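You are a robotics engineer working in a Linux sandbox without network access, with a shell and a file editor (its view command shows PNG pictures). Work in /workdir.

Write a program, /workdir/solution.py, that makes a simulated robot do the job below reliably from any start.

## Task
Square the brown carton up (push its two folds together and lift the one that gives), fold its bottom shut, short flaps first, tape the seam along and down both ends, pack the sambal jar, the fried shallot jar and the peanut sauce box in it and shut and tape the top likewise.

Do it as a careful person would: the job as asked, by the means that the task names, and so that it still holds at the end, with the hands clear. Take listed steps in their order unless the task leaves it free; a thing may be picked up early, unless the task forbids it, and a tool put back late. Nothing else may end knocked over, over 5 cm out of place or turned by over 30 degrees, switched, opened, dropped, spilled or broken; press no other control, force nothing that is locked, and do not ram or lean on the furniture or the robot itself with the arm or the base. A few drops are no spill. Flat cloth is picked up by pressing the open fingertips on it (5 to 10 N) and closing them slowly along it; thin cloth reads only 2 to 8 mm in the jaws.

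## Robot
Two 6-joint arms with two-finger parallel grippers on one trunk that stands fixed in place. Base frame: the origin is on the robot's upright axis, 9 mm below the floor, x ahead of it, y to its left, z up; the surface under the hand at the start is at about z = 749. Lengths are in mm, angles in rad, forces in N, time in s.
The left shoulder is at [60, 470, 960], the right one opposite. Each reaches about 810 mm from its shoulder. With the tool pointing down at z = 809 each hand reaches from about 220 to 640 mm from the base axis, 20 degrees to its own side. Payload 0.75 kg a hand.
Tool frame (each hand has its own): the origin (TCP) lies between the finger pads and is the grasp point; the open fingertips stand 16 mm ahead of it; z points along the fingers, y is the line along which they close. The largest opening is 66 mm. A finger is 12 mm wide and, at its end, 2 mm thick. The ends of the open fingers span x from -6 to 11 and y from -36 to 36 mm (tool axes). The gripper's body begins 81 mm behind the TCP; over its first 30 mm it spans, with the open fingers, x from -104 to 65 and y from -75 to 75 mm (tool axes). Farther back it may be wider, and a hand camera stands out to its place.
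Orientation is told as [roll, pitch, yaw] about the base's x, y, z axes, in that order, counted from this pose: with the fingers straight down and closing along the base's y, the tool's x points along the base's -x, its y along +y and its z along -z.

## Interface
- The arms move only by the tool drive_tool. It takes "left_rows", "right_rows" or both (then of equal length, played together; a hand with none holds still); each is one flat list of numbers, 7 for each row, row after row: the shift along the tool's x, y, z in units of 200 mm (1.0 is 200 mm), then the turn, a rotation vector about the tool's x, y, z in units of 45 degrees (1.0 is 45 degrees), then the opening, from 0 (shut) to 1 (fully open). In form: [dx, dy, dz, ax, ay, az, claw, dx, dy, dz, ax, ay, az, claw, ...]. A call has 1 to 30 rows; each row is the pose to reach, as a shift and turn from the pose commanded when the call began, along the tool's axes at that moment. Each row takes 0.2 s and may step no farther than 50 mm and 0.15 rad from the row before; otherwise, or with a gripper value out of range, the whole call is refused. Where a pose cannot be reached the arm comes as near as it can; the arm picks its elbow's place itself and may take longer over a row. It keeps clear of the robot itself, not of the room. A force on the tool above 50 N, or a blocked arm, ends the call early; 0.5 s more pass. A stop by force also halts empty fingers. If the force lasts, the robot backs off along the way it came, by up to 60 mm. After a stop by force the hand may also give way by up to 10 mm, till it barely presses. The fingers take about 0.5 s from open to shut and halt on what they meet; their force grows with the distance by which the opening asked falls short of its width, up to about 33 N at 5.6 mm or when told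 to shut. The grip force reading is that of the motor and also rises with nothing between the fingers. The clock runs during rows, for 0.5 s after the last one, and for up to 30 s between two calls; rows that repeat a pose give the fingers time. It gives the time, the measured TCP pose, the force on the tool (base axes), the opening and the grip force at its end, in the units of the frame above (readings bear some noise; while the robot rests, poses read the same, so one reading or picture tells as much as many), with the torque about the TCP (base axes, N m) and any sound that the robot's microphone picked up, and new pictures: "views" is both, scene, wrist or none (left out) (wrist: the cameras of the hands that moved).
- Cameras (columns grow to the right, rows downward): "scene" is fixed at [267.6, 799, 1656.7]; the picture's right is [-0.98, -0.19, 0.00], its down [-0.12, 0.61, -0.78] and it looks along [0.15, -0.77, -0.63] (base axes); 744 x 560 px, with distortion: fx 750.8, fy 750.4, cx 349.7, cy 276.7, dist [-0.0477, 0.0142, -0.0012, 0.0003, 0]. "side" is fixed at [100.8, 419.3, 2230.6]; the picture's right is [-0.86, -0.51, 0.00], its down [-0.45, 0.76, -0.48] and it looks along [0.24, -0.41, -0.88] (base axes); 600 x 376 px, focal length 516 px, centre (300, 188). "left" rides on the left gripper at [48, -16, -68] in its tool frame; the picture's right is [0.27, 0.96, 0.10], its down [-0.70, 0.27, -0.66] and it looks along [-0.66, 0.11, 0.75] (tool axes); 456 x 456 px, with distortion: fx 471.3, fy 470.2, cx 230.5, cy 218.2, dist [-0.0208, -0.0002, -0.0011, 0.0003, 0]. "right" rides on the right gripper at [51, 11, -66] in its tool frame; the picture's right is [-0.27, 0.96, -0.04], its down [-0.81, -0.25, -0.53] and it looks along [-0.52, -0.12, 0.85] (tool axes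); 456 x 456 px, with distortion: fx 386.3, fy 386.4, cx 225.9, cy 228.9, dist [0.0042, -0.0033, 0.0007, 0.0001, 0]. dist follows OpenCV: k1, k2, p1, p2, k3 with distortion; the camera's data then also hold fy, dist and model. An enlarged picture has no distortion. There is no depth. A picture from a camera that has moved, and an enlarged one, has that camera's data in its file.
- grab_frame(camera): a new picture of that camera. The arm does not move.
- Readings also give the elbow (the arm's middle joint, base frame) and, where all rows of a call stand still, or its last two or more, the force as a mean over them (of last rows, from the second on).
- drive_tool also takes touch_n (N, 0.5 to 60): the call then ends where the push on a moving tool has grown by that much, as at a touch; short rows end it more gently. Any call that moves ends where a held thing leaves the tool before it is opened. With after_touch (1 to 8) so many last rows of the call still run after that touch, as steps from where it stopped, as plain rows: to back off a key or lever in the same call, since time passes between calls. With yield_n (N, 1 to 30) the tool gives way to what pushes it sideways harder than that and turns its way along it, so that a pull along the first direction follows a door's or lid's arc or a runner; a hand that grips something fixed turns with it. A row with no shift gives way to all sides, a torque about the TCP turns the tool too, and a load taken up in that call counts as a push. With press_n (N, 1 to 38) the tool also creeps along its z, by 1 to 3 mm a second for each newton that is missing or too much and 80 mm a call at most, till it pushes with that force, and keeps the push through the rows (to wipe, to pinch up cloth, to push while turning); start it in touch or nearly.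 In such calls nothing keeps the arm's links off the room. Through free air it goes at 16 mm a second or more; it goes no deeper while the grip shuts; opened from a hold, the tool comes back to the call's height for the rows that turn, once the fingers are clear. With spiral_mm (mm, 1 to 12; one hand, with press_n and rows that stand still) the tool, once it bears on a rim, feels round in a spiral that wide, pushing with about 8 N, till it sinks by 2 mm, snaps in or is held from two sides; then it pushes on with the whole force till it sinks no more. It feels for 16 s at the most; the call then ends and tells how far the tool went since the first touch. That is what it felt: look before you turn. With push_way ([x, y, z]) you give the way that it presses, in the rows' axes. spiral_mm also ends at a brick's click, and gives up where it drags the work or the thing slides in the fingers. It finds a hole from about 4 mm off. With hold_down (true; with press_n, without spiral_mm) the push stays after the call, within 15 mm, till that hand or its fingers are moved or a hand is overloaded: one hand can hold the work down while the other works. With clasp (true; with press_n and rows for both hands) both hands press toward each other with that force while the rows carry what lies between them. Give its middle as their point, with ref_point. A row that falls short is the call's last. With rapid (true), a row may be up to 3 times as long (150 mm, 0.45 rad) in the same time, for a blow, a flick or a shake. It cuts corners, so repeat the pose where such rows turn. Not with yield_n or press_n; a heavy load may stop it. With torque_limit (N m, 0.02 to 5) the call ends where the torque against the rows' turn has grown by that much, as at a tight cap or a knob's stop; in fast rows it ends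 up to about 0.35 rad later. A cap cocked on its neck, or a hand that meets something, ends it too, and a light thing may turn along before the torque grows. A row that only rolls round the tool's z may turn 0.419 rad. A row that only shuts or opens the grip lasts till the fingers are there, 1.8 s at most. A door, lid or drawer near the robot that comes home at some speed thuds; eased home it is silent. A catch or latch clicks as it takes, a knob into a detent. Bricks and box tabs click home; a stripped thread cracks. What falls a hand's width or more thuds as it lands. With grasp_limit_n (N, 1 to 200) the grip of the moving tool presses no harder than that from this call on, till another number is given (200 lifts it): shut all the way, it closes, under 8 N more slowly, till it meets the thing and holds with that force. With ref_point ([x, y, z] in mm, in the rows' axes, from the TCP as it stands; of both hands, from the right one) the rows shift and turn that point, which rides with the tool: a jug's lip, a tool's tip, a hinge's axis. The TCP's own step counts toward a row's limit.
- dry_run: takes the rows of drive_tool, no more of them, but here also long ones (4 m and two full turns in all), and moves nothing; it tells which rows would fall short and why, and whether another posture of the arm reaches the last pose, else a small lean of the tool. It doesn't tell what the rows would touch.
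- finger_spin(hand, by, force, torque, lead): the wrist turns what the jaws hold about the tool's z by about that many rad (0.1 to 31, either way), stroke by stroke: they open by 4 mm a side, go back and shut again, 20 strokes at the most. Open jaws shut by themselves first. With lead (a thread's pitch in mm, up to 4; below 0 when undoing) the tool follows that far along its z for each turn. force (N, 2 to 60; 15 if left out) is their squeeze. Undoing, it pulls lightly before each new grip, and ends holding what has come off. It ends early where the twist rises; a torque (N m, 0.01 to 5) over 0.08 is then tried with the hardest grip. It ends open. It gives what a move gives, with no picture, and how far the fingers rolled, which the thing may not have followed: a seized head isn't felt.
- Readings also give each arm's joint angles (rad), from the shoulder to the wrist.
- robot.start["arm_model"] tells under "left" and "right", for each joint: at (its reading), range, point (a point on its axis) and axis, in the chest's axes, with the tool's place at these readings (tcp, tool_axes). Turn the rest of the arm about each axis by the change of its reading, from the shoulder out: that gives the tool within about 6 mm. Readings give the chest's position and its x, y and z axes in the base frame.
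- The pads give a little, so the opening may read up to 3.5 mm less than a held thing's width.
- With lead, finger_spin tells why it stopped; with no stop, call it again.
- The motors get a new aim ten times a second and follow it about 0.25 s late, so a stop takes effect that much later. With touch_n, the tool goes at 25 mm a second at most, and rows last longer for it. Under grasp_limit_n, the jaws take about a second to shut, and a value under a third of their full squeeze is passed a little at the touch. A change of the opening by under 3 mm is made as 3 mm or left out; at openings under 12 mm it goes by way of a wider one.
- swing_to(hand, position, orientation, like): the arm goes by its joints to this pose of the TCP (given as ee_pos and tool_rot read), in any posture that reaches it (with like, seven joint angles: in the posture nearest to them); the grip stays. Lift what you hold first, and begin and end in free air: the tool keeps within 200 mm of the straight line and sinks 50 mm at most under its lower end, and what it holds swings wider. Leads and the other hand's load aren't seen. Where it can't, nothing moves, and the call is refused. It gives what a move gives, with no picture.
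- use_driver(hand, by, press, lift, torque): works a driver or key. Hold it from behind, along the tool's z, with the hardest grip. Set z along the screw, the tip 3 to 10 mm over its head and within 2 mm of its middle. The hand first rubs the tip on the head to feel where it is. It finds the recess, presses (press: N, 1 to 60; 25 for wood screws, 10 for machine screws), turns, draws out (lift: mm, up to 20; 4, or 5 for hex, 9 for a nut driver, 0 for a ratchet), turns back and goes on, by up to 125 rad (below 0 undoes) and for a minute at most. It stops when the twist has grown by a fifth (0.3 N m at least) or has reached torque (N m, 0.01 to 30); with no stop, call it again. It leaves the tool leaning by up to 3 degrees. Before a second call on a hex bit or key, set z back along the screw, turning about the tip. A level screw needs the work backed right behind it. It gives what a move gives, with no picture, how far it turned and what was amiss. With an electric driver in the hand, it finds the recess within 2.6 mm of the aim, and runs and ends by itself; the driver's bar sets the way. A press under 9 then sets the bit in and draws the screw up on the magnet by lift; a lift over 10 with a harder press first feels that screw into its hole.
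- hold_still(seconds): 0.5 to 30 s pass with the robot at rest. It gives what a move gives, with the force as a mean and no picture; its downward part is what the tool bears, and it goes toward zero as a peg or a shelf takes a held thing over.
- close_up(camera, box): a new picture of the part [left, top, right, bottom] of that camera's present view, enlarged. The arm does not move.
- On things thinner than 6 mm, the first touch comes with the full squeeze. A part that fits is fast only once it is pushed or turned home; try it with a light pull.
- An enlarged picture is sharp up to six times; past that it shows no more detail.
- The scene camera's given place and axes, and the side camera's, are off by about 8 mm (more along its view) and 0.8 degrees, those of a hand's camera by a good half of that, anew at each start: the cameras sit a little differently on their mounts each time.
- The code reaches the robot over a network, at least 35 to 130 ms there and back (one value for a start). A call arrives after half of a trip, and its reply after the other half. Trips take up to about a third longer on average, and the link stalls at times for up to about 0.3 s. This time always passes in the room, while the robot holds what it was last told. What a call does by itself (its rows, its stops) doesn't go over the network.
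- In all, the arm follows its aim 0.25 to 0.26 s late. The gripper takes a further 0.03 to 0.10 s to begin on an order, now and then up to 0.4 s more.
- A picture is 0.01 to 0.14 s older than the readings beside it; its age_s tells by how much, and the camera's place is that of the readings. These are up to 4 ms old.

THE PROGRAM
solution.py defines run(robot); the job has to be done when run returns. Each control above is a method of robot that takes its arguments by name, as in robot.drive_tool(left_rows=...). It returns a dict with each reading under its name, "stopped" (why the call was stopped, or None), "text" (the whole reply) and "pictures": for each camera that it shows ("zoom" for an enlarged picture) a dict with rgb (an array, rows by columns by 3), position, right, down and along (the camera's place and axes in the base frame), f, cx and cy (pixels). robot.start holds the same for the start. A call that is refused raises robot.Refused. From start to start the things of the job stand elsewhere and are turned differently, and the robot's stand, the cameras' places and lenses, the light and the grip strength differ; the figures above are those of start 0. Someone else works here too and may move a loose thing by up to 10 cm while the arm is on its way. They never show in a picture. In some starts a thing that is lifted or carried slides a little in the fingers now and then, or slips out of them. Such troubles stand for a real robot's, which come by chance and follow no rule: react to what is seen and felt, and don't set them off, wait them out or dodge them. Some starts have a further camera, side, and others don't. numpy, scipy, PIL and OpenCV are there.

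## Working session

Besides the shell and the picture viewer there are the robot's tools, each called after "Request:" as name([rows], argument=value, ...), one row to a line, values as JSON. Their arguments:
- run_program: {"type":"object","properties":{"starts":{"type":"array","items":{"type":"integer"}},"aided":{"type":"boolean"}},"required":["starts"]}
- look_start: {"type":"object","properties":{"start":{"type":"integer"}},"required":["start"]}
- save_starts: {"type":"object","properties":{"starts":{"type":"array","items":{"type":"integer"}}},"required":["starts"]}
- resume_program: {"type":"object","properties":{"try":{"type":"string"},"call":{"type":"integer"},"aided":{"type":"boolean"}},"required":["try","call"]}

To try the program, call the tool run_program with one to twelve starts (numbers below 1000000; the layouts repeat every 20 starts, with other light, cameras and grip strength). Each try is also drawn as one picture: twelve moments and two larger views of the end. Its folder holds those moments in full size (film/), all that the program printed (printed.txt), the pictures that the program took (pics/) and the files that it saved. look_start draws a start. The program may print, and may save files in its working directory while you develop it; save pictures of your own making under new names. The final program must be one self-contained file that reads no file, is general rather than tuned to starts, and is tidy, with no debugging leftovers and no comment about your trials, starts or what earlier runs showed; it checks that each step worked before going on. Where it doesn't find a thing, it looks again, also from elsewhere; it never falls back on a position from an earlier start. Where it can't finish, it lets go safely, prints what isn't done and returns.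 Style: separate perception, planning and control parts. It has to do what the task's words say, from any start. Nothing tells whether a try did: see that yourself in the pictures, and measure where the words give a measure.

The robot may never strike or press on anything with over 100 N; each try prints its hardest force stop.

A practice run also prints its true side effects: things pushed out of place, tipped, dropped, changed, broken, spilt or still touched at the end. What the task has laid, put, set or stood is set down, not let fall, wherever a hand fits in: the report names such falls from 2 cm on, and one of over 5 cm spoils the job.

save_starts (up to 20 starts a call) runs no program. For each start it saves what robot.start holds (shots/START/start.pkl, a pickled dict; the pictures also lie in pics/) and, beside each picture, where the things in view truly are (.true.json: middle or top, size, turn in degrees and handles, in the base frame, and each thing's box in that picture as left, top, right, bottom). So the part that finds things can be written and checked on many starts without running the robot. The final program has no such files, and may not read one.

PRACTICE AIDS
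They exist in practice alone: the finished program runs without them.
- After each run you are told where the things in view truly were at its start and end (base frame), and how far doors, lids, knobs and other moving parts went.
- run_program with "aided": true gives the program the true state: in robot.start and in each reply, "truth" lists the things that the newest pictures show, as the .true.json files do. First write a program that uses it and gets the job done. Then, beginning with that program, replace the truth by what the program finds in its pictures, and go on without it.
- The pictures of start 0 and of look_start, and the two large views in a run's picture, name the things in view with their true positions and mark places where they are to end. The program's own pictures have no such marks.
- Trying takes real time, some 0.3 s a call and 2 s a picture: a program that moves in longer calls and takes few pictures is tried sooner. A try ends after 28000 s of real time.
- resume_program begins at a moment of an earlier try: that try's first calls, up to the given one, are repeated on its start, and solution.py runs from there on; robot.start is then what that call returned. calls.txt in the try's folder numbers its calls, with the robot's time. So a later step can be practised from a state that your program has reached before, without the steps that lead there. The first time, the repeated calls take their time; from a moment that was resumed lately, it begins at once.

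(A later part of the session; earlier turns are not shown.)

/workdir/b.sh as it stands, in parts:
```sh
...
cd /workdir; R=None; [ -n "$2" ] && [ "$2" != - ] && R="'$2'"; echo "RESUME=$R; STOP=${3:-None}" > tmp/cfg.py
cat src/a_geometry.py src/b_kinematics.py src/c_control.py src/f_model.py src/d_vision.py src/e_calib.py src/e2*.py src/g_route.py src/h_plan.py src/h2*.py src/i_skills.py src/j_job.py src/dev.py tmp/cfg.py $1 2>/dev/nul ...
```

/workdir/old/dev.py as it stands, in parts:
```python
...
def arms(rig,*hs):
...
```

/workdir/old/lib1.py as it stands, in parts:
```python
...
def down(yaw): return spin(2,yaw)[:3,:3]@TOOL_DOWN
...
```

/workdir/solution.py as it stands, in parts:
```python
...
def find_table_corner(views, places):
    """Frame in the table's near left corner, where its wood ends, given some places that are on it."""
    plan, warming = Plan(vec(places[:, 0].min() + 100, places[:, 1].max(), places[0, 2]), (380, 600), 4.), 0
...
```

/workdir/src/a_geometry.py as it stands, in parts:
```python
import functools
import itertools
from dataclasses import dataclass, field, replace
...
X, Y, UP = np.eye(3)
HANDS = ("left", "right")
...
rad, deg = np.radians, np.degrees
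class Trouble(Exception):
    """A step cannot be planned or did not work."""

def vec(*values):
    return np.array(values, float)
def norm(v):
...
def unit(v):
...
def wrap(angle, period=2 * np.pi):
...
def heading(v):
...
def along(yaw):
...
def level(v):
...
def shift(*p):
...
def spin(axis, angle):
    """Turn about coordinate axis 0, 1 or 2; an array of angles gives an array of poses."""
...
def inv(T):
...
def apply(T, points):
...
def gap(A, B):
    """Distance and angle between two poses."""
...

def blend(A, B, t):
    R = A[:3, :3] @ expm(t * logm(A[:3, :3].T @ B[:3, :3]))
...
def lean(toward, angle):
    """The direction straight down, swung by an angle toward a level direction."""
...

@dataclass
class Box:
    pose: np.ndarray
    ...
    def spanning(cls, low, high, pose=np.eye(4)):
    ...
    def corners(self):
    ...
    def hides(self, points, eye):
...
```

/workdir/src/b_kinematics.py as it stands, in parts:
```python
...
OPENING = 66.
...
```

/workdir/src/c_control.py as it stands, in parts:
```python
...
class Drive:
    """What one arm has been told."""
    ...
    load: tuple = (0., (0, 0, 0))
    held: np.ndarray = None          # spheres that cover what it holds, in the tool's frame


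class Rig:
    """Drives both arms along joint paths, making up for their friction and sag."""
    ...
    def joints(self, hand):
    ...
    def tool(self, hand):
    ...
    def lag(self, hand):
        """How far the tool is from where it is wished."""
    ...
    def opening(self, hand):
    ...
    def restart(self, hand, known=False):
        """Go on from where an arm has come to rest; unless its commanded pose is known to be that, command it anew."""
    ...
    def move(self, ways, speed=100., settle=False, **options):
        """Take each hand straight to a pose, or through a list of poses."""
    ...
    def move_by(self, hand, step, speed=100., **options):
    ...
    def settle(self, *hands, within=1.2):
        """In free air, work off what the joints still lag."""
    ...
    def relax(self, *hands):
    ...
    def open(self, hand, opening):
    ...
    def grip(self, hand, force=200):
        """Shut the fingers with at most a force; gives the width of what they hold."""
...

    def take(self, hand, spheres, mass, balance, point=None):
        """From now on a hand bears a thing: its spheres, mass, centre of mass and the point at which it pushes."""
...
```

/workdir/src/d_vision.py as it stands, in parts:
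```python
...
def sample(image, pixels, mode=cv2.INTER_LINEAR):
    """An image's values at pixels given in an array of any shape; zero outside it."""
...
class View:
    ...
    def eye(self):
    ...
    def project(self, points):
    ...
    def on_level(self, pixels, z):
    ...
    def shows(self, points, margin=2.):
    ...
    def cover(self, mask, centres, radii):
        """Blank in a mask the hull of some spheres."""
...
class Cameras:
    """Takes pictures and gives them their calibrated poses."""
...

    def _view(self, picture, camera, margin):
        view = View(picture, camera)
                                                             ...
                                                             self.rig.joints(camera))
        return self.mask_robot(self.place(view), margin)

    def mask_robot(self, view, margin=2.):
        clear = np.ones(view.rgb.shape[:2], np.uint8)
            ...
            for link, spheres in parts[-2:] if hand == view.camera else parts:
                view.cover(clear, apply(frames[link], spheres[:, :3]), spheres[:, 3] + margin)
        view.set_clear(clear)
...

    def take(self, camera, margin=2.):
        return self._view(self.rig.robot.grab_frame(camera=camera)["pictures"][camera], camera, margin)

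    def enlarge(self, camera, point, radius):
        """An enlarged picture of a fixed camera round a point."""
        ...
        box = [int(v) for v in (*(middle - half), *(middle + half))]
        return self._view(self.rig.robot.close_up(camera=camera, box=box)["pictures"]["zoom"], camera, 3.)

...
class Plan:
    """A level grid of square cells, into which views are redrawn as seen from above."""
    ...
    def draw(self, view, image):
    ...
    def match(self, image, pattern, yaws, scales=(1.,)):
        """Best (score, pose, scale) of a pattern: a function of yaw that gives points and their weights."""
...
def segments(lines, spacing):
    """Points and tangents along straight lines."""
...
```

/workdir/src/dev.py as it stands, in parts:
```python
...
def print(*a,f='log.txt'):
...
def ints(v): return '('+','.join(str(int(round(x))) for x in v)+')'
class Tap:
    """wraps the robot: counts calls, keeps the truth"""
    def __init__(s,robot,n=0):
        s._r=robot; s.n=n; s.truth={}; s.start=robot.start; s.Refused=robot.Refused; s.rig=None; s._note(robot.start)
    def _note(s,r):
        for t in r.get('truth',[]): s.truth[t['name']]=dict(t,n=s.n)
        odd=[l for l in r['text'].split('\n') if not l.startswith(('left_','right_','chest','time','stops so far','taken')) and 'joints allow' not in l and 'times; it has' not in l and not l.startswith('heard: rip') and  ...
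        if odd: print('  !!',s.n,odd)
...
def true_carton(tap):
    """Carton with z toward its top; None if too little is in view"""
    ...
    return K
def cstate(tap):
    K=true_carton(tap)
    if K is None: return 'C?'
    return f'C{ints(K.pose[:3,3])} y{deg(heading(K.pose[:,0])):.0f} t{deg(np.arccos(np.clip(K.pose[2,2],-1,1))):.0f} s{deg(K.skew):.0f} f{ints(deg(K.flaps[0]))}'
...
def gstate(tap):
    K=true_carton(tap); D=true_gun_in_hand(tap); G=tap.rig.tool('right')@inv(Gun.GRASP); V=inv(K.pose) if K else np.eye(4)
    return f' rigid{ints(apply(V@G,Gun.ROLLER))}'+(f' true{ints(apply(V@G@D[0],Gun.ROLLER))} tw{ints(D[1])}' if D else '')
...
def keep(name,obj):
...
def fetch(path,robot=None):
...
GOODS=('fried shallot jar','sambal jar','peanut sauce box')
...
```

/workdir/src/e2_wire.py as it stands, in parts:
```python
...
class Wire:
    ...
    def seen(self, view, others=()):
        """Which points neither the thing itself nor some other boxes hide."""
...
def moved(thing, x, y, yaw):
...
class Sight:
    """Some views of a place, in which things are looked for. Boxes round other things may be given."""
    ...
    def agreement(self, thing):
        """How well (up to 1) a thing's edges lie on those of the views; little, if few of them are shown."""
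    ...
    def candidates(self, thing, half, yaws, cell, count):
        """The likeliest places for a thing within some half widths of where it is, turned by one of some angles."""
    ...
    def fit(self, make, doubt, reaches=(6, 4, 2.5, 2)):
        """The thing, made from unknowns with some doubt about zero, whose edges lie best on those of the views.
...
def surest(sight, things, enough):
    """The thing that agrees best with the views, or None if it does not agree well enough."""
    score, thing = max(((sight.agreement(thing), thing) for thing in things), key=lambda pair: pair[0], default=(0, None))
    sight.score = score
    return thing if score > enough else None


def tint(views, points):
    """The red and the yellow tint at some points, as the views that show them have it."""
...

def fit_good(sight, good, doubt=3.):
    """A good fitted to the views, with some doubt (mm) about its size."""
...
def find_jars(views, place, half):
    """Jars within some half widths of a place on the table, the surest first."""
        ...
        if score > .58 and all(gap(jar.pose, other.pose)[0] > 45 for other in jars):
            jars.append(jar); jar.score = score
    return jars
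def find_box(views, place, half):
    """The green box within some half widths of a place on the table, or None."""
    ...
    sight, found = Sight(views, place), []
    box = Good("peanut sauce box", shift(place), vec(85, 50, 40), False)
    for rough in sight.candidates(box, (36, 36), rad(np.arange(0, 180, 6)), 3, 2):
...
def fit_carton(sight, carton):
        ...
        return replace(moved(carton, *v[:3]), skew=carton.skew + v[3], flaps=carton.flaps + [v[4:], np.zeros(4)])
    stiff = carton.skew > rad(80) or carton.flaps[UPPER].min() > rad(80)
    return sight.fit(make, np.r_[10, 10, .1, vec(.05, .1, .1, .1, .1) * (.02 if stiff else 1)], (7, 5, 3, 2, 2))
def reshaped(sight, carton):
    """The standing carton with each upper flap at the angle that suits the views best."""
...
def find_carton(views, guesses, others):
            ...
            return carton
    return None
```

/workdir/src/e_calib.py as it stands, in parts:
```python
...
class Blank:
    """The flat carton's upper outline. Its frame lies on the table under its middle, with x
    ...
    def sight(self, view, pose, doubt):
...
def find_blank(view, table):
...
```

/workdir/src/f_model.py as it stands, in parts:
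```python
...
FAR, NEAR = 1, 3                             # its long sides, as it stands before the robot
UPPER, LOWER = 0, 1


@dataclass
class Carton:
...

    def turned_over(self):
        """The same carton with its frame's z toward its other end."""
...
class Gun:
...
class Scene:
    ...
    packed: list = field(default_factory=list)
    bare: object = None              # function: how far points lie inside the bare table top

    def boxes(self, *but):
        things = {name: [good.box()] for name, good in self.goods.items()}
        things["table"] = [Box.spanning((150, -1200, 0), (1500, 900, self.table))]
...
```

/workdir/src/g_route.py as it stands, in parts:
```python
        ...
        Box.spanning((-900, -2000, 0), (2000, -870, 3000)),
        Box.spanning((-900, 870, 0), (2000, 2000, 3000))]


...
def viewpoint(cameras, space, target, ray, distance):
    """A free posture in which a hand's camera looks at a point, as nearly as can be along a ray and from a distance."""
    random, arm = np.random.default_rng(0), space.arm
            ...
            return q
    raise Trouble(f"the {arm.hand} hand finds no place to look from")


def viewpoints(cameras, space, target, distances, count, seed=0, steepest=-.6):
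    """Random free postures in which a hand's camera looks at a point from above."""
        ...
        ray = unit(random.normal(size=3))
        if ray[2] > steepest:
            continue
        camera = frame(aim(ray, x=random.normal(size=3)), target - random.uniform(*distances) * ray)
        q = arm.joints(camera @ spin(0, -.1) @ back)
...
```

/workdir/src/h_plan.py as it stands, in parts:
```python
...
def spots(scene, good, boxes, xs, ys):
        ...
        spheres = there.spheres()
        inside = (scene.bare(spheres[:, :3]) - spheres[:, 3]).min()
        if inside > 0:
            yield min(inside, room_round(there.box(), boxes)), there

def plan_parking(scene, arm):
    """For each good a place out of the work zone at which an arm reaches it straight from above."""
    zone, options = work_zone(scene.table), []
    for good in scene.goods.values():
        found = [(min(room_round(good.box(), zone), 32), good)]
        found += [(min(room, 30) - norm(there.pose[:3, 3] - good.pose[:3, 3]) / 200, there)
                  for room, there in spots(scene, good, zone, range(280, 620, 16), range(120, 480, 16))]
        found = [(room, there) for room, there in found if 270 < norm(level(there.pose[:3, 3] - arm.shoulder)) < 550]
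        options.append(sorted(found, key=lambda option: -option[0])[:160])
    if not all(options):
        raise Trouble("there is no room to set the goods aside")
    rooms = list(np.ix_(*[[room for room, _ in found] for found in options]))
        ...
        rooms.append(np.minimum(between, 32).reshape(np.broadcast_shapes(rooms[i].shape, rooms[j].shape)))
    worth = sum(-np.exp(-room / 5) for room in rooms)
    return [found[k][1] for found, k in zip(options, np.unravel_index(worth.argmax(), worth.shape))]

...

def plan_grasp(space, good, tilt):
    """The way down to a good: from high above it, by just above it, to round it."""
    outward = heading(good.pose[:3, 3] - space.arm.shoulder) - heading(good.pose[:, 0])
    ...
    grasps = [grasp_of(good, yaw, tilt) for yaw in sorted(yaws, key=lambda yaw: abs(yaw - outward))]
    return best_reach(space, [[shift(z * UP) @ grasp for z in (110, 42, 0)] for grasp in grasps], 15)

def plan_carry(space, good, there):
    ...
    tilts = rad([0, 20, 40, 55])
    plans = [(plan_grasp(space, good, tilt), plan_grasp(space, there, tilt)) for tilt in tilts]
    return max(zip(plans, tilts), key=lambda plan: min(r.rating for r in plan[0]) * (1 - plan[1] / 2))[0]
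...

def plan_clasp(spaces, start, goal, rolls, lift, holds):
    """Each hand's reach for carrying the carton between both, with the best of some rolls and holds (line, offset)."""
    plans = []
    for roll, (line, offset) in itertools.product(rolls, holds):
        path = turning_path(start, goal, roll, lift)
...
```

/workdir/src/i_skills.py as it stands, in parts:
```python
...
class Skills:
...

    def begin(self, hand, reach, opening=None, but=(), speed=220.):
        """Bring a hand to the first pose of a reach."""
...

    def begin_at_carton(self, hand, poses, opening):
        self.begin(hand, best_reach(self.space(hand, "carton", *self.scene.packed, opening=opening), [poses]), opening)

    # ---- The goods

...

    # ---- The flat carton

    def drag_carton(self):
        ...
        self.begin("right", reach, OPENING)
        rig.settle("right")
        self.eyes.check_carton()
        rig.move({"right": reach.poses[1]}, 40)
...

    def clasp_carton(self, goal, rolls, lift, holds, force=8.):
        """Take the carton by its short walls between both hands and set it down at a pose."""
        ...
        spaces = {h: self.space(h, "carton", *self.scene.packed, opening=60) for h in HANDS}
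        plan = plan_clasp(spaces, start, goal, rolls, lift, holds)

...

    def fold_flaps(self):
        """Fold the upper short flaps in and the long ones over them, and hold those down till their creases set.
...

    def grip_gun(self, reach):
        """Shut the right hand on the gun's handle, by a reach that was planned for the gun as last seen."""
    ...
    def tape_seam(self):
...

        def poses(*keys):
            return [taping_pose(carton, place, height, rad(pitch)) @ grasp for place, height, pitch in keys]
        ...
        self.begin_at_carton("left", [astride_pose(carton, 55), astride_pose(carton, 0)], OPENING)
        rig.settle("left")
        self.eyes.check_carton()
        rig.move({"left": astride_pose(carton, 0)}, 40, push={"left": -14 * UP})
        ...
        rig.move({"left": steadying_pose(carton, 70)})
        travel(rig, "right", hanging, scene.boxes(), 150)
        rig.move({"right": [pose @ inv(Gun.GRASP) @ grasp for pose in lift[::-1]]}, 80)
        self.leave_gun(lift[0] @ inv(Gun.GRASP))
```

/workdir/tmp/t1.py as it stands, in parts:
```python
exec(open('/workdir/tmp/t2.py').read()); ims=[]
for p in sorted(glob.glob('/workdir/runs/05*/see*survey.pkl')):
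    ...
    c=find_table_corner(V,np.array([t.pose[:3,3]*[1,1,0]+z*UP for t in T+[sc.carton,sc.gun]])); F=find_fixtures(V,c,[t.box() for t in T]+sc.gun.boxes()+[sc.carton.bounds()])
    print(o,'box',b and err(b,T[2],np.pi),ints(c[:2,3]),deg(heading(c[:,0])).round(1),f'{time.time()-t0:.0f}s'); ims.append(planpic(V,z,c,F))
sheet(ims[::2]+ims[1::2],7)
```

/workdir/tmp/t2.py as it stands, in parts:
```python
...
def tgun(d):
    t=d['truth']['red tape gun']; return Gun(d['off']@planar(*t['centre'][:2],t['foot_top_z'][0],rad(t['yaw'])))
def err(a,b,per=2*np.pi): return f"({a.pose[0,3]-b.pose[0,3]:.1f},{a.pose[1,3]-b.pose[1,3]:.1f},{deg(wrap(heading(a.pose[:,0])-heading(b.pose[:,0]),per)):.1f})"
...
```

View /workdir/tmp/v.png

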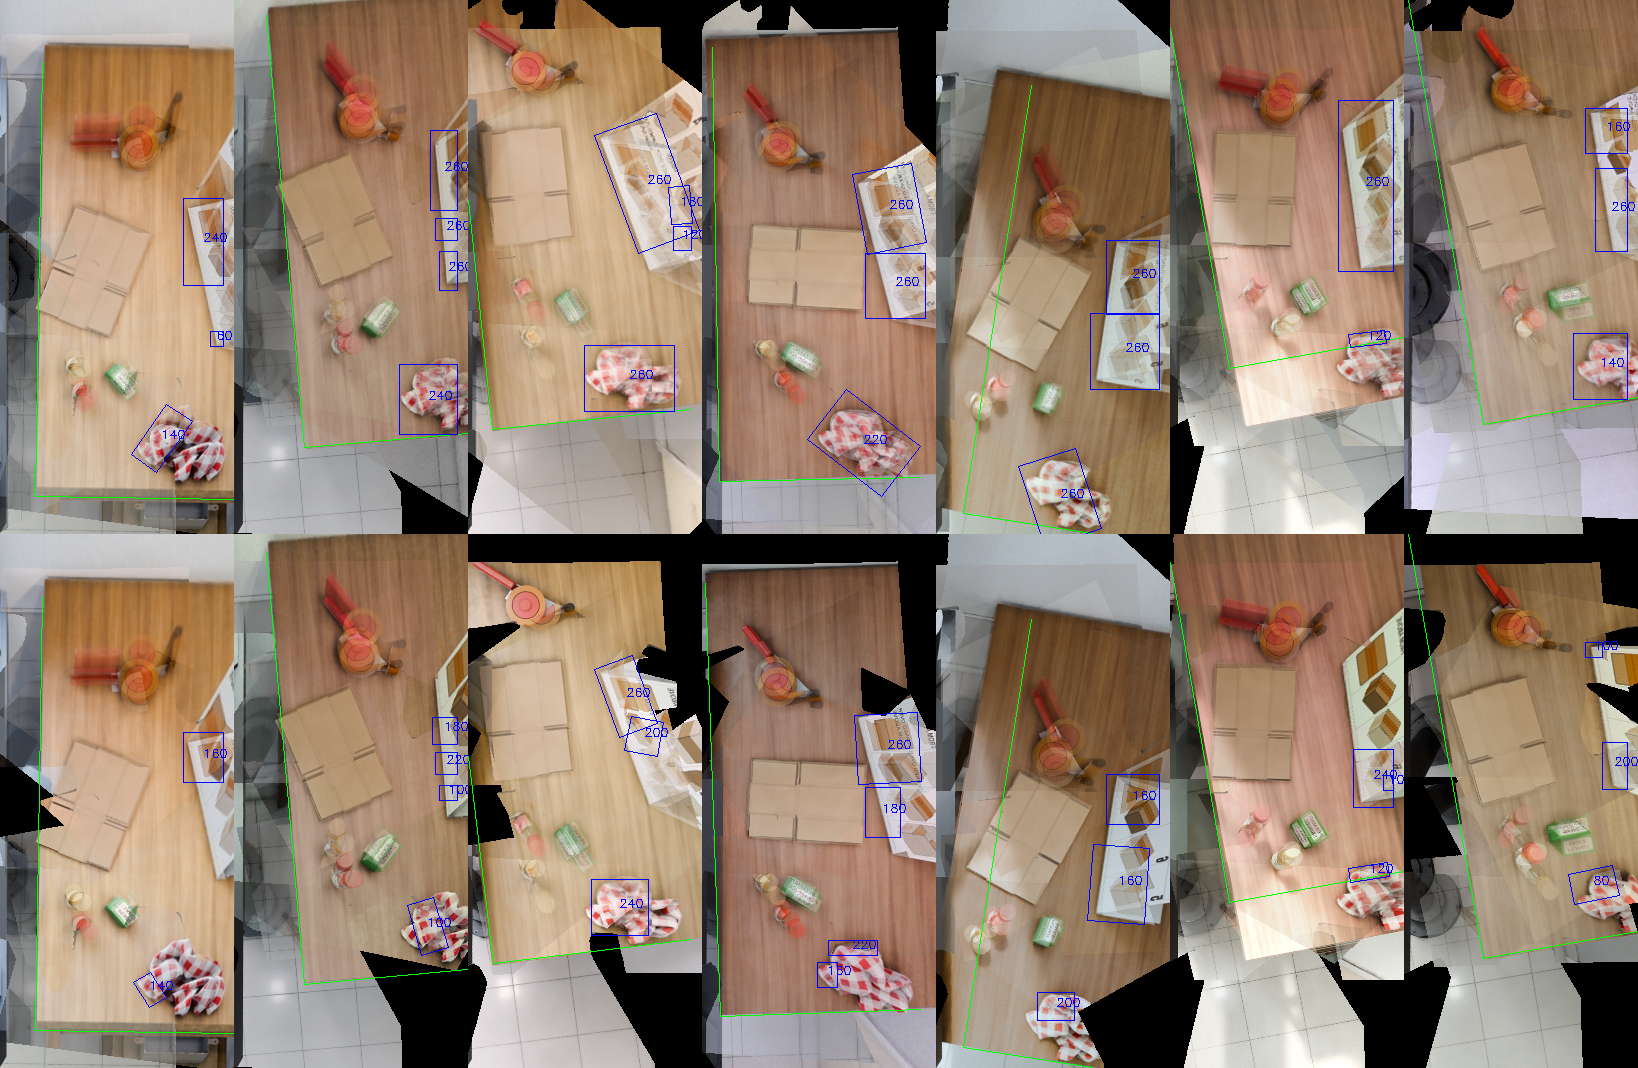

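```bash
cd /workdir && cat > src/e2x_table.py <<'E'

# ======================================================================================
# Perception: the table and what else is on it
# ======================================================================================

def find_table_corner(views, places):
    """Frame in the table's near left corner, where its wood ends, given some places that are on it."""
    plan, warming = Plan(vec(places[:, 0].min() + 100, places[:, 1].max() - 150, places[0, 2]), (400, 800), 4.), 0
    for view in views:
        shown = view.shows(plan.points) & ~TRUNK.hides(plan.points, view.eye)
        warmth = cv2.GaussianBlur(plan.draw(view, view.tones(1) @ np.float32([0, .5, 1])), (0, 0), 1)
        slope = np.dstack(np.gradient(warmth)[::-1]) * cv2.erode(np.uint8(shown), np.ones((7, 7)))[..., None]
        slope = slope - cv2.GaussianBlur(slope, (0, 0), 4)
        warming = warming + np.float32(unit(slope) * np.clip((norm(slope) - .004) / .03, 0, 1)[..., None])
    points, tangents = segments([((0, 0, 0), (0, -1100, 0)), ((500, 0, 0), (0, 0, 0))], 4)

    def inward(yaw):
        return apply(spin(2, yaw), points), apply(spin(2, yaw + np.pi / 2), tangents)[:, :2]

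    matches = []
    for yaw in rad(np.arange(-24, 24.1, .5)):
        turned, cells = places @ spin(2, yaw)[:3, :3], plan.points @ spin(2, yaw)[:3, :3]
        outside = (cells[..., 0] < turned[:, 0].min() - 10) | (cells[..., 1] > turned[:, 1].max() + 35)
        matches.append(plan.match(warming * outside[..., None], inward, [yaw]))
    return max(matches, key=lambda match: match[0])[1]


def clutter_mask(view, table, known):
    """Where a view shows, apart from some known boxes, something with far more sharp edges than a table top has."""
    free = np.uint8(view.room > 3)
    for box in known:
        view.cover(free, box.corners(), np.full(8, 12.))
    scale = min(1, norm(view.eye - view.on_level(view.centre, table)) / view.focal[0] / 2.5)
    tones, free = (cv2.resize(image, None, fx=scale, fy=scale, interpolation=cv2.INTER_AREA) for image in (view.tones(.5), free))
    mask = free * (np.hypot(norm(cv2.Sobel(tones, -1, 1, 0)), norm(cv2.Sobel(tones, -1, 0, 1))) > .6)
    for operation, size in ((cv2.MORPH_CLOSE, 31), (cv2.MORPH_OPEN, 11)):
        mask = cv2.morphologyEx(mask, operation, cv2.getStructuringElement(cv2.MORPH_ELLIPSE, (size, size)))
    return cv2.resize(mask * free + 2 * (1 - free), view.room.shape[::-1], interpolation=cv2.INTER_NEAREST)


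def find_fixtures(views, corner, known):
    """Boxes round what else stands on the table: the space that looks cluttered in nearly all views."""
    table = corner[2, 3]
    plan, heights = Plan(vec(520, -150, table), (300, 800), 5.), np.arange(10, 280, 20)
    points = plan.points + heights[:, None, None, None] * UP
    cluttered, clear = 0, 0
    for view in views:
        looks, shown = sample(clutter_mask(view, table, known), view.project(points), cv2.INTER_NEAREST), view.shows(points)
        cluttered, clear = cluttered + (shown & (looks == 1)), clear + (shown & (looks == 0))
    filled = np.logical_and.accumulate((cluttered >= 2) & (cluttered > 3 * clear))
    foot = cv2.morphologyEx(np.uint8(filled[0] & (inside(corner, plan.points) > 20)), cv2.MORPH_OPEN, np.ones((7, 7)))
    boxes = []
    for rows in np.split(np.arange(len(foot)), len(foot) // 10):
        cells = plan.points[rows][foot[rows] > 0]
        if len(cells):
            height = heights[filled[:, rows].sum(0)[foot[rows] > 0].max() - 1]
            boxes.append(Box.spanning(cells.min(0) - 3, cells.max(0) + (3, 3, height + 20)))
    return boxes
E
cat > src/h2_eyes.py <<'E'

# ======================================================================================
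# Control: looking
# ======================================================================================

class Eyes:
    """Takes the cameras to where they see the things, and keeps the scene up to date."""

    def __init__(self, rig):
        self.rig, self.cameras, self.scene = rig, Cameras(rig, rig.robot.start), Scene(TABLE_HEIGHT, UNSURVEYED)
        self.last_carton, self.doubted = None, {}

    def rest(self, *hands):
        for hand in hands:
            travel(self.rig, hand, self.rig.arms[hand].joints(REST[hand]), self.scene.boxes())

    def _space(self, hand):
        return Space(self.rig, hand, self.scene.boxes(), opening=OPENING)

    def _view_from(self, hand, posture):
        """A list with the hand's view from a posture; empty if it does not get there."""
        try:
            travel(self.rig, hand, posture, self.scene.boxes())
        except Trouble:
            return []
        self.rig.open(hand, OPENING)
        return [self.cameras.take(hand)]

    def _look(self, hand, target, ray, distance):
        posture = viewpoint(self.cameras, self._space(hand), target, ray, distance)
        return [] if posture is None else self._view_from(hand, posture)

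    def _overview(self, target, radius):
        """Enlarged views from those fixed cameras that see a point."""
        cameras = self.cameras
        return [cameras.enlarge(name, target, radius) for name, wide in cameras.wide.items()
                if cameras.mask_robot(cameras.place(wide)).shows(target)]

    def _search(self, name, hand, place, find, views=()):
        """What a function finds in some views. While it finds nothing, a hand looks at a place from ever other sides."""
        outward = heading(place - self.rig.arms[hand].shoulder)
        found = find(views) if views else None
        for turn, tilt, distance in ((0, 10, 480), (50, 35, 520), (-50, 35, 520), (0, 45, 600)):
            if found is None:
                views = self._look(hand, place, lean(along(outward + rad(turn)), rad(tilt)), distance)
                views += self._overview(place, 260)
                found = find(views) if views else None
        require(found is not None, f"the {name} is not to be seen")
        return found

    # ---- At the start

    def calibrate(self):
        """Look at the flat carton from all round till all cameras agree on it; gives those views."""
        rig, cameras, scene = self.rig, self.cameras, self.scene

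        def find(views):
            return next((pose for pose in (find_blank(view, scene.table) for view in views) if pose is not None), None)

        for seed in range(4):
            self.rest(*HANDS)
            place = station(SQUARING, scene.table)[:3, 3] - 150 * Y
            pose = self._search("carton", "right", place, find, [cameras.take(name) for name in cameras.wide])
            self.rest("right")
            before, views = self._overview(pose[:3, 3], 260), []
            for hand in HANDS:
                postures = viewpoints(cameras, self._space(hand), pose[:3, 3], seed)
                for posture in most_varied(postures, 7 + seed, rig.drives[hand].goal):
                    views += self._view_from(hand, posture)
                self.rest(hand)
            pose, good = calibrate(cameras, before + views + self._overview(pose[:3, 3], 260), pose)
            count = collections.Counter(view.camera for view in good)
            if all(count[hand] >= 5 for hand in HANDS) and all(count[name] != 1 for name in cameras.wide):
                scene.table, scene.carton = pose[2, 3], Carton.lying(pose @ shift(-Blank.OFFSET * X), Blank.SKEW)
                self.last_carton = copy.deepcopy(scene.carton)
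                return good
        raise Trouble("the cameras do not agree on the flat carton")

    def survey(self):
        """Find the things, the table's edges and what else stands on it."""
        scene, around = self.scene, self.calibrate()
        views = [self.cameras.take(name) for name in self.cameras.wide]
        for hand in HANDS:
            for x, y, toward in SURVEY[hand]:
                views += self._look(hand, vec(x, y, scene.table), lean(along(rad(toward)), rad(18)), 540)
            self.rest(hand)
        self.find_goods(views)
        self.find_gun(views)
        things = [scene.carton.base(scene.table), scene.gun.pose, *(good.pose for good in scene.goods.values())]
        scene.corner = find_table_corner(views, np.array(things)[:, :3, 3])
        known = [scene.carton.bounds(), *scene.gun.boxes(), *(good.box() for good in scene.goods.values())]
        scene.fixtures = find_fixtures(views + around, scene.corner, known)

    # ---- Finding things anew

    def find_goods(self, views=()):
        """Find the goods that are not packed yet."""
        scene = self.scene
        middle, half = vec(470, 120, scene.table), (290, 420)

        def place(names):
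            return np.mean([scene.goods[name].pose[:3, 3] if name in scene.goods else middle for name in names], 0)

        def jars_in(views):
            found = find_jars(views, middle, half)[:len(jars)]
            return sorted(found, key=lambda jar: -redness(views, jar)) if len(found) == len(jars) else None

        jars = [name for name in JARS if name not in scene.packed]
        if jars:
            for name, jar in zip(jars, self._search(" or the ".join(jars), "left", place(jars), jars_in, views)):
                scene.goods[name] = replace(jar, name=name)
        if BOX not in scene.packed:
            scene.goods[BOX] = self._search(BOX, "left", place([BOX]), lambda views: find_box(views, middle, half), views)

    def find_packed(self, name):
        """Find a good in the carton, where it was set down."""
        good, others = self.scene.goods[name], self.scene.boxes("table", name)
        self.scene.goods[name] = self._search(
            name, "left", good.pose[:3, 3], lambda views: find_near(Sight(views, good.pose[:3, 3], others), good))

    def find_gun(self, views=()):
        scene = self.scene
        middle = vec(460, -520, scene.table)
        scene.gun = self._search("tape gun", "right", scene.gun.pose[:3, 3] if scene.gun else middle,
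                                 lambda views: find_gun(views, middle, (290, 420)), views)

    def find_carton(self):
        """Find the carton and its shape: as it is meant to be now, or as it was last seen."""
        scene = self.scene
        middle = scene.carton.bounds().pose[:3, 3]
        for turn, tilt, distance in ((72, 42, 430), (45, 30, 520), (95, 25, 480)):
            views = [view for hand in HANDS
                     for view in self._look(hand, middle, lean(along(END[hand] * rad(turn)), rad(tilt)), distance)]
            views += self._overview(middle, 230)
            carton = views and find_carton(views, [scene.carton, self.last_carton], scene.boxes("table", "carton"))
            if carton:
                scene.carton, self.last_carton = carton, copy.deepcopy(carton)
                return
        raise Trouble("the carton is not to be seen")

    def review(self):
        self.find_carton()
        self.find_goods()
        self.find_gun()

    # ---- A last look from close by, before a hand takes hold

    def _confirm(self, name, thing, hands):
        """A thing as some hands see it. One that they miss is doubted, unless it has since been found in the same place."""
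        found = find_near(Sight([self.cameras.take(hand) for hand in hands], thing.pose[:3, 3]), thing)
        if found is None and (name not in self.doubted or gap(self.doubted[name], thing.pose)[0] > 8):
            self.doubted[name] = thing.pose
            raise Trouble(f"the {name} is not where it was")
        return found or thing

    def check_good(self, name, hand):
        self.scene.goods[name] = self._confirm(name, self.scene.goods[name], [hand])
        return self.scene.goods[name]

    def check_gun(self):
        self.scene.gun = self._confirm("tape gun", self.scene.gun, ["right"])
        return self.scene.gun

    def check_carton(self, *hands):
        self._confirm("carton", self.scene.carton, hands)
E
cat > src/j_job.py <<'E'

# ======================================================================================
# The job
# ======================================================================================

class Job:
    TRIES = 5

    def __init__(self, robot):
        self.rig = Rig(robot)
        self.eyes = Eyes(self.rig)
        self.scene, self.skills = self.eyes.scene, Skills(self.rig, self.eyes)
        self.seams = 0

    def steps(self):
        """Each step's name, the test that tells whether it is done, and what does it."""
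        scene = self.scene
        return [("find the things", lambda: scene.corner is not None, self.survey),
                ("set the goods aside", lambda: not plan_parking(scene, self.rig.arms["left"]), self.set_goods_aside),
                ("square the carton up", lambda: abs(scene.carton.skew) < rad(14), self.square_up),
                ("stand it bottom up", lambda: scene.carton.standing(), self.turn_bottom_up),
                ("fold its bottom shut", lambda: scene.carton.folded(), self.fold),
                ("tape its bottom", lambda: self.seams > 0, self.tape),
                ("stand it upright", lambda: scene.carton.shut(LOWER), self.turn_upright),
                ("open its top", lambda: scene.carton.flaps[UPPER, NEAR] < rad(-30), self.open_up),
                ("pack the jars and the box", lambda: len(scene.packed) == len(scene.goods), self.pack),
                ("fold its top shut", lambda: scene.carton.folded(), self.fold),
                ("tape its top", lambda: self.seams > 1, self.tape),
                ("put the tape gun back", lambda: close_to(scene.gun.pose, scene.gun_home, 25, 15), self.put_gun_back),
                ("take the hands clear", lambda: all(close_to(self.rig.tool(h), REST[h], 50, 30) for h in HANDS), self.stand_clear)]

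    def achieve(self, name, done, act):
        for _ in range(self.TRIES):
            if done():
                return
            try:
                act()
            except Trouble as trouble:
                print(f"Trying to {name}: {trouble}")
                self.skills.back_off()
                if self.scene.corner is not None:
                    self.eyes.review()
        require(done(), f"{self.TRIES} tries to {name} failed")

    def survey(self):
        for hand in HANDS:
            self.rig.restart(hand)
        self.eyes.survey()

    def set_goods_aside(self):
        scene, skills = self.scene, self.skills
        self.eyes.rest("right")
        for there in plan_parking(scene, self.rig.arms["left"]):
            name = there.name
            reaches = plan_carry(skills.space("left", name), scene.goods[name], there)
            if min(reach.rating for reach in reaches) < .15:
                between = plan_handover(scene, scene.goods[name])
                self.eyes.rest("left")
                skills.carry("right", *plan_carry(skills.space("right", name), scene.goods[name], between), between)
                self.eyes.rest("right")
                reaches = plan_carry(skills.space("left", name), scene.goods[name], there)
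            skills.carry("left", *reaches, there)
        self.eyes.find_goods()

    def set_gun_aside(self):
        goal = plan_gun_aside(self.scene)
        if not close_to(goal, self.scene.gun.pose, 15, 10):
            self.skills.slide_gun(goal)
            self.eyes.find_gun()

    def bring_carton(self, place):
        """See to it that the carton is at a place."""
        scene = self.scene
        self.set_gun_aside()
        for _ in range(4):
            if close_to(scene.carton.base(0), station(place, 0), 25, 9):
                return
            if scene.carton.skew > rad(70):
                self.eyes.rest("left")
                self.skills.drag_carton()
            else:
                self.skills.shift_carton(station(place, 0) @ inv(scene.carton.base(0)) @ scene.carton.pose)
            self.eyes.find_carton()
        raise Trouble("the carton does not get to its place")

    def square_up(self):
        self.bring_carton(SQUARING)
        self.skills.square_carton()
        self.eyes.find_carton()

    def turn_bottom_up(self):
        self.skills.clasp_carton(station(FOLDING, self.scene.table + Carton.RIM), [-np.pi / 2], 40, (UP, 10 * Y))
        self.eyes.find_carton()

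    def fold(self):
        self.bring_carton(FOLDING)
        self.skills.fold_flaps()
        self.eyes.find_carton()

    def tape(self):
        self.bring_carton(TAPING)
        self.skills.tape_seam()
        self.eyes.find_gun()
        self.eyes.find_carton()
        require(self.scene.carton.shut(UPPER), "the tape does not hold the flaps down")
        self.seams += 1

    def turn_upright(self):
        self.set_gun_aside()
        goal = station(FOLDING, self.scene.table + Carton.OUTER[2]) @ spin(0, np.pi)
        self.skills.clasp_carton(goal, [np.pi, -np.pi], 40, (Y, -15 * UP))
        self.scene.carton = self.scene.carton.turned_over()
        self.eyes.find_carton()

    def open_up(self):
        self.bring_carton(FOLDING)
        self.skills.open_near_flap()
        self.eyes.find_carton()

    def pack(self):
        scene = self.scene
        for name, slot in zip((BOX, *JARS), (0, 1, -1)):
            if name not in scene.packed:
                self.bring_carton(FOLDING)
                self.eyes.rest("right")
                space = self.skills.space("left", name, opening=56)
                self.skills.carry("left", *plan_packing(space, scene.carton, scene.goods[name], slot))
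                self.eyes.find_packed(name)
                scene.packed.append(name)
                self.eyes.find_carton()

    def put_gun_back(self):
        self.bring_carton(FOLDING)
        self.skills.slide_gun(self.scene.gun_home)
        self.eyes.find_gun()

    def stand_clear(self):
        self.eyes.rest(*HANDS)


def run(robot):
    job = Job(robot)
    steps = job.steps()
    try:
        while steps:
            job.achieve(*steps[0])
            del steps[0]
        print("Done: the carton is packed and taped shut.")
    except (Trouble, robot.Refused) as trouble:
        print(f"Giving up, as {trouble}. Not done: {', '.join(name for name, _, _ in steps)}.")
        with contextlib.suppress(Trouble, robot.Refused):
            job.skills.back_off()
            job.stand_clear()
E
python3 - <<'E'
def sub(p,a,b,n=1):
    s=open(p).read(); assert s.count(a)>=1,(p,a); open(p,'w').write(s.replace(a,b) if n==0 else s.replace(a,b,n))
p='src/a_geometry.py'
sub(p,'import functools\n','import collections\nimport contextlib\nimport copy\nimport functools\n')
sub(p,'def vec(','def require(condition, complaint):\n    if not condition:\n        raise Trouble(complaint)\n\n\ndef vec(')
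sub(p,'def blend(','def close_to(A, B, distance, degrees):\n    return bool(np.less(gap(A, B), (distance, rad(degrees))).all())\n\n\ndef blend(')
p='src/f_model.py'
sub(p,'UPPER, LOWER = 0, 1\n','UPPER, LOWER = 0, 1\nJARS, BOX = ("sambal jar", "fried shallot jar"), "peanut sauce box"      # the jar with the redder lid first\n')
sub(p,'    def turned_over(','''    def standing(self):
        return self.pose[2, 2] > .7

    def folded(self):
        """Whether the upper short flaps lie under the long ones, which spring half open till they are taped."""
        return (self.flaps[UPPER] > rad([65, 30, 65, 30])).all()

    def shut(self, end):
        return self.flaps[end].min() > rad(80)

    def turned_over(''')
sub(p,'''    bare: object = None              # function: how far points lie inside the bare table top

    def boxes(self, *but):
''','''    corner: np.ndarray = None        # frame in the table's near left corner
    gun_home: np.ndarray = None      # where the gun lay when it was first taken
    in_hand: str = None

    def boxes(self, *but):
        but = (*but, self.in_hand)
''')
sub(p,'@dataclass\nclass Scene:','''def inside(corner, points):
    """How far points lie inside the table's edges that meet in its near left corner."""
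    return (apply(inv(corner), points)[..., :2] * [1, -1]).min(-1)


@dataclass
class Scene:''')
p='src/g_route.py'
sub(p,"        Box.spanning((-900, 870, 0), (2000, 2000, 3000))]\n",'''        Box.spanning((-900, 870, 0), (2000, 2000, 3000)),
        Box.spanning((780, -2000, 0), (2000, 2000, 3000)),
        Box.spanning((710, -2000, 1000), (2000, 2000, 3000))]
# Until the table is surveyed, the arms keep high over it, and higher still over its back.
TABLE_HEIGHT = 741.
UNSURVEYED = [Box.spanning((150, -1200, 0), (1500, 900, 850)), Box.spanning((620, -800, 0), (1500, 400, 1040))]
# Places (x, y) at which the hands look in the survey, and the headings of their looks in degrees.
SURVEY = {"left": [(350, 420, 20), (560, 420, 50), (600, 240, -20), (430, 80, -40)],
          "right": [(420, -640, -20), (600, -380, 0), (580, -120, 40)]}
''')
sub(p,'''as nearly as can be along a ray and from a distance."""''','''about along a ray and from a distance, or None."""''')
sub(p,'''    raise Trouble(f"the {arm.hand} hand finds no place to look from")''','    return None')
sub(p,'def viewpoints(cameras, space, target, distances, count, seed=0, steepest=-.6):','def viewpoints(cameras, space, target, seed, count=60):')
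sub(p,'ray[2] > steepest','ray[2] > -.55'); sub(p,'random.uniform(*distances)','random.uniform(330, 560)')
p='src/d_vision.py'
sub(p,'def _view(self, picture, camera, margin):','def _view(self, picture, camera):'); sub(p,'self.mask_robot(self.place(view), margin)','self.mask_robot(self.place(view))')
sub(p,'def mask_robot(self, view, margin=2.):','def mask_robot(self, view):'); sub(p,'spheres[:, 3] + margin)','spheres[:, 3] + 3)')
sub(p,'def take(self, camera, margin=2.):','def take(self, camera):'); sub(p,'[camera], camera, margin)','[camera], camera)'); sub(p,'["zoom"], camera, 3.)','["zoom"], camera)')
p='src/e2_wire.py'
s=open(p).read(); a=s.index('def tint('); b=s.index('def fit_good')
s=s[:a]+'''def redness(views, jar):
    lid = apply(jar.pose, jar.size[2] * UP)
    return np.median([sample(view.tones(2), view.project(lid))[1] for view in views if view.shows(lid)] or [0])


'''+s[b:]
s=s.replace('Good("peanut sauce box"','Good(BOX').replace('carton.flaps[UPPER].min() > rad(80)','carton.shut(UPPER)')
s=s.rstrip()+'''


def find_near(sight, thing):
    """A thing of known size and shape within a centimetre or so of where it is thought to be, or None."""
    round_jar = isinstance(thing, Good) and thing.round
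    rough = sight.candidates(thing, (15, 15), [0] if round_jar else rad([-4, -2, 0, 2, 4]), 2, 2)
    doubt = vec(10, 10, 1e-4 if round_jar else .1)
    return surest(sight, [sight.fit(lambda v: moved(there, *v), doubt, (4, 3, 2, 2)) for there in rough], .42)
'''
open(p,'w').write(s)
p='src/h_plan.py'
sub(p,'''        inside = (scene.bare(spheres[:, :3]) - spheres[:, 3]).min()
        if inside > 0:
            yield min(inside, room_round(there.box(), boxes)), there''','''        to_edge = (inside(scene.corner, spheres[:, :3]) - spheres[:, 3]).min()
        if to_edge > 0:
            yield min(to_edge + 5, room_round(there.box(), boxes)), there''')
sub(p,'"""For each good a place out of the work zone at which an arm reaches it straight from above."""','"""The goods that have to be moved, at places out of the work zone where an arm reaches them straight from above."""')
sub(p,'found = [(min(room_round(good.box(), zone), 32), good)]','found = [(min(room_round(good.box(), zone) + 10, 40), good)]')
sub(p,'if 270 < norm(level(there.pose[:3, 3] - arm.shoulder)) < 550]','\n                 if abs(norm(level(there.pose[:3, 3] - arm.shoulder)) - 410) < 140 + 12 * (there is good)]')
sub(p,"for room, there in found \n","for room, there in found\n")
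sub(p,'''    worth = sum(-np.exp(-room / 5) for room in rooms)
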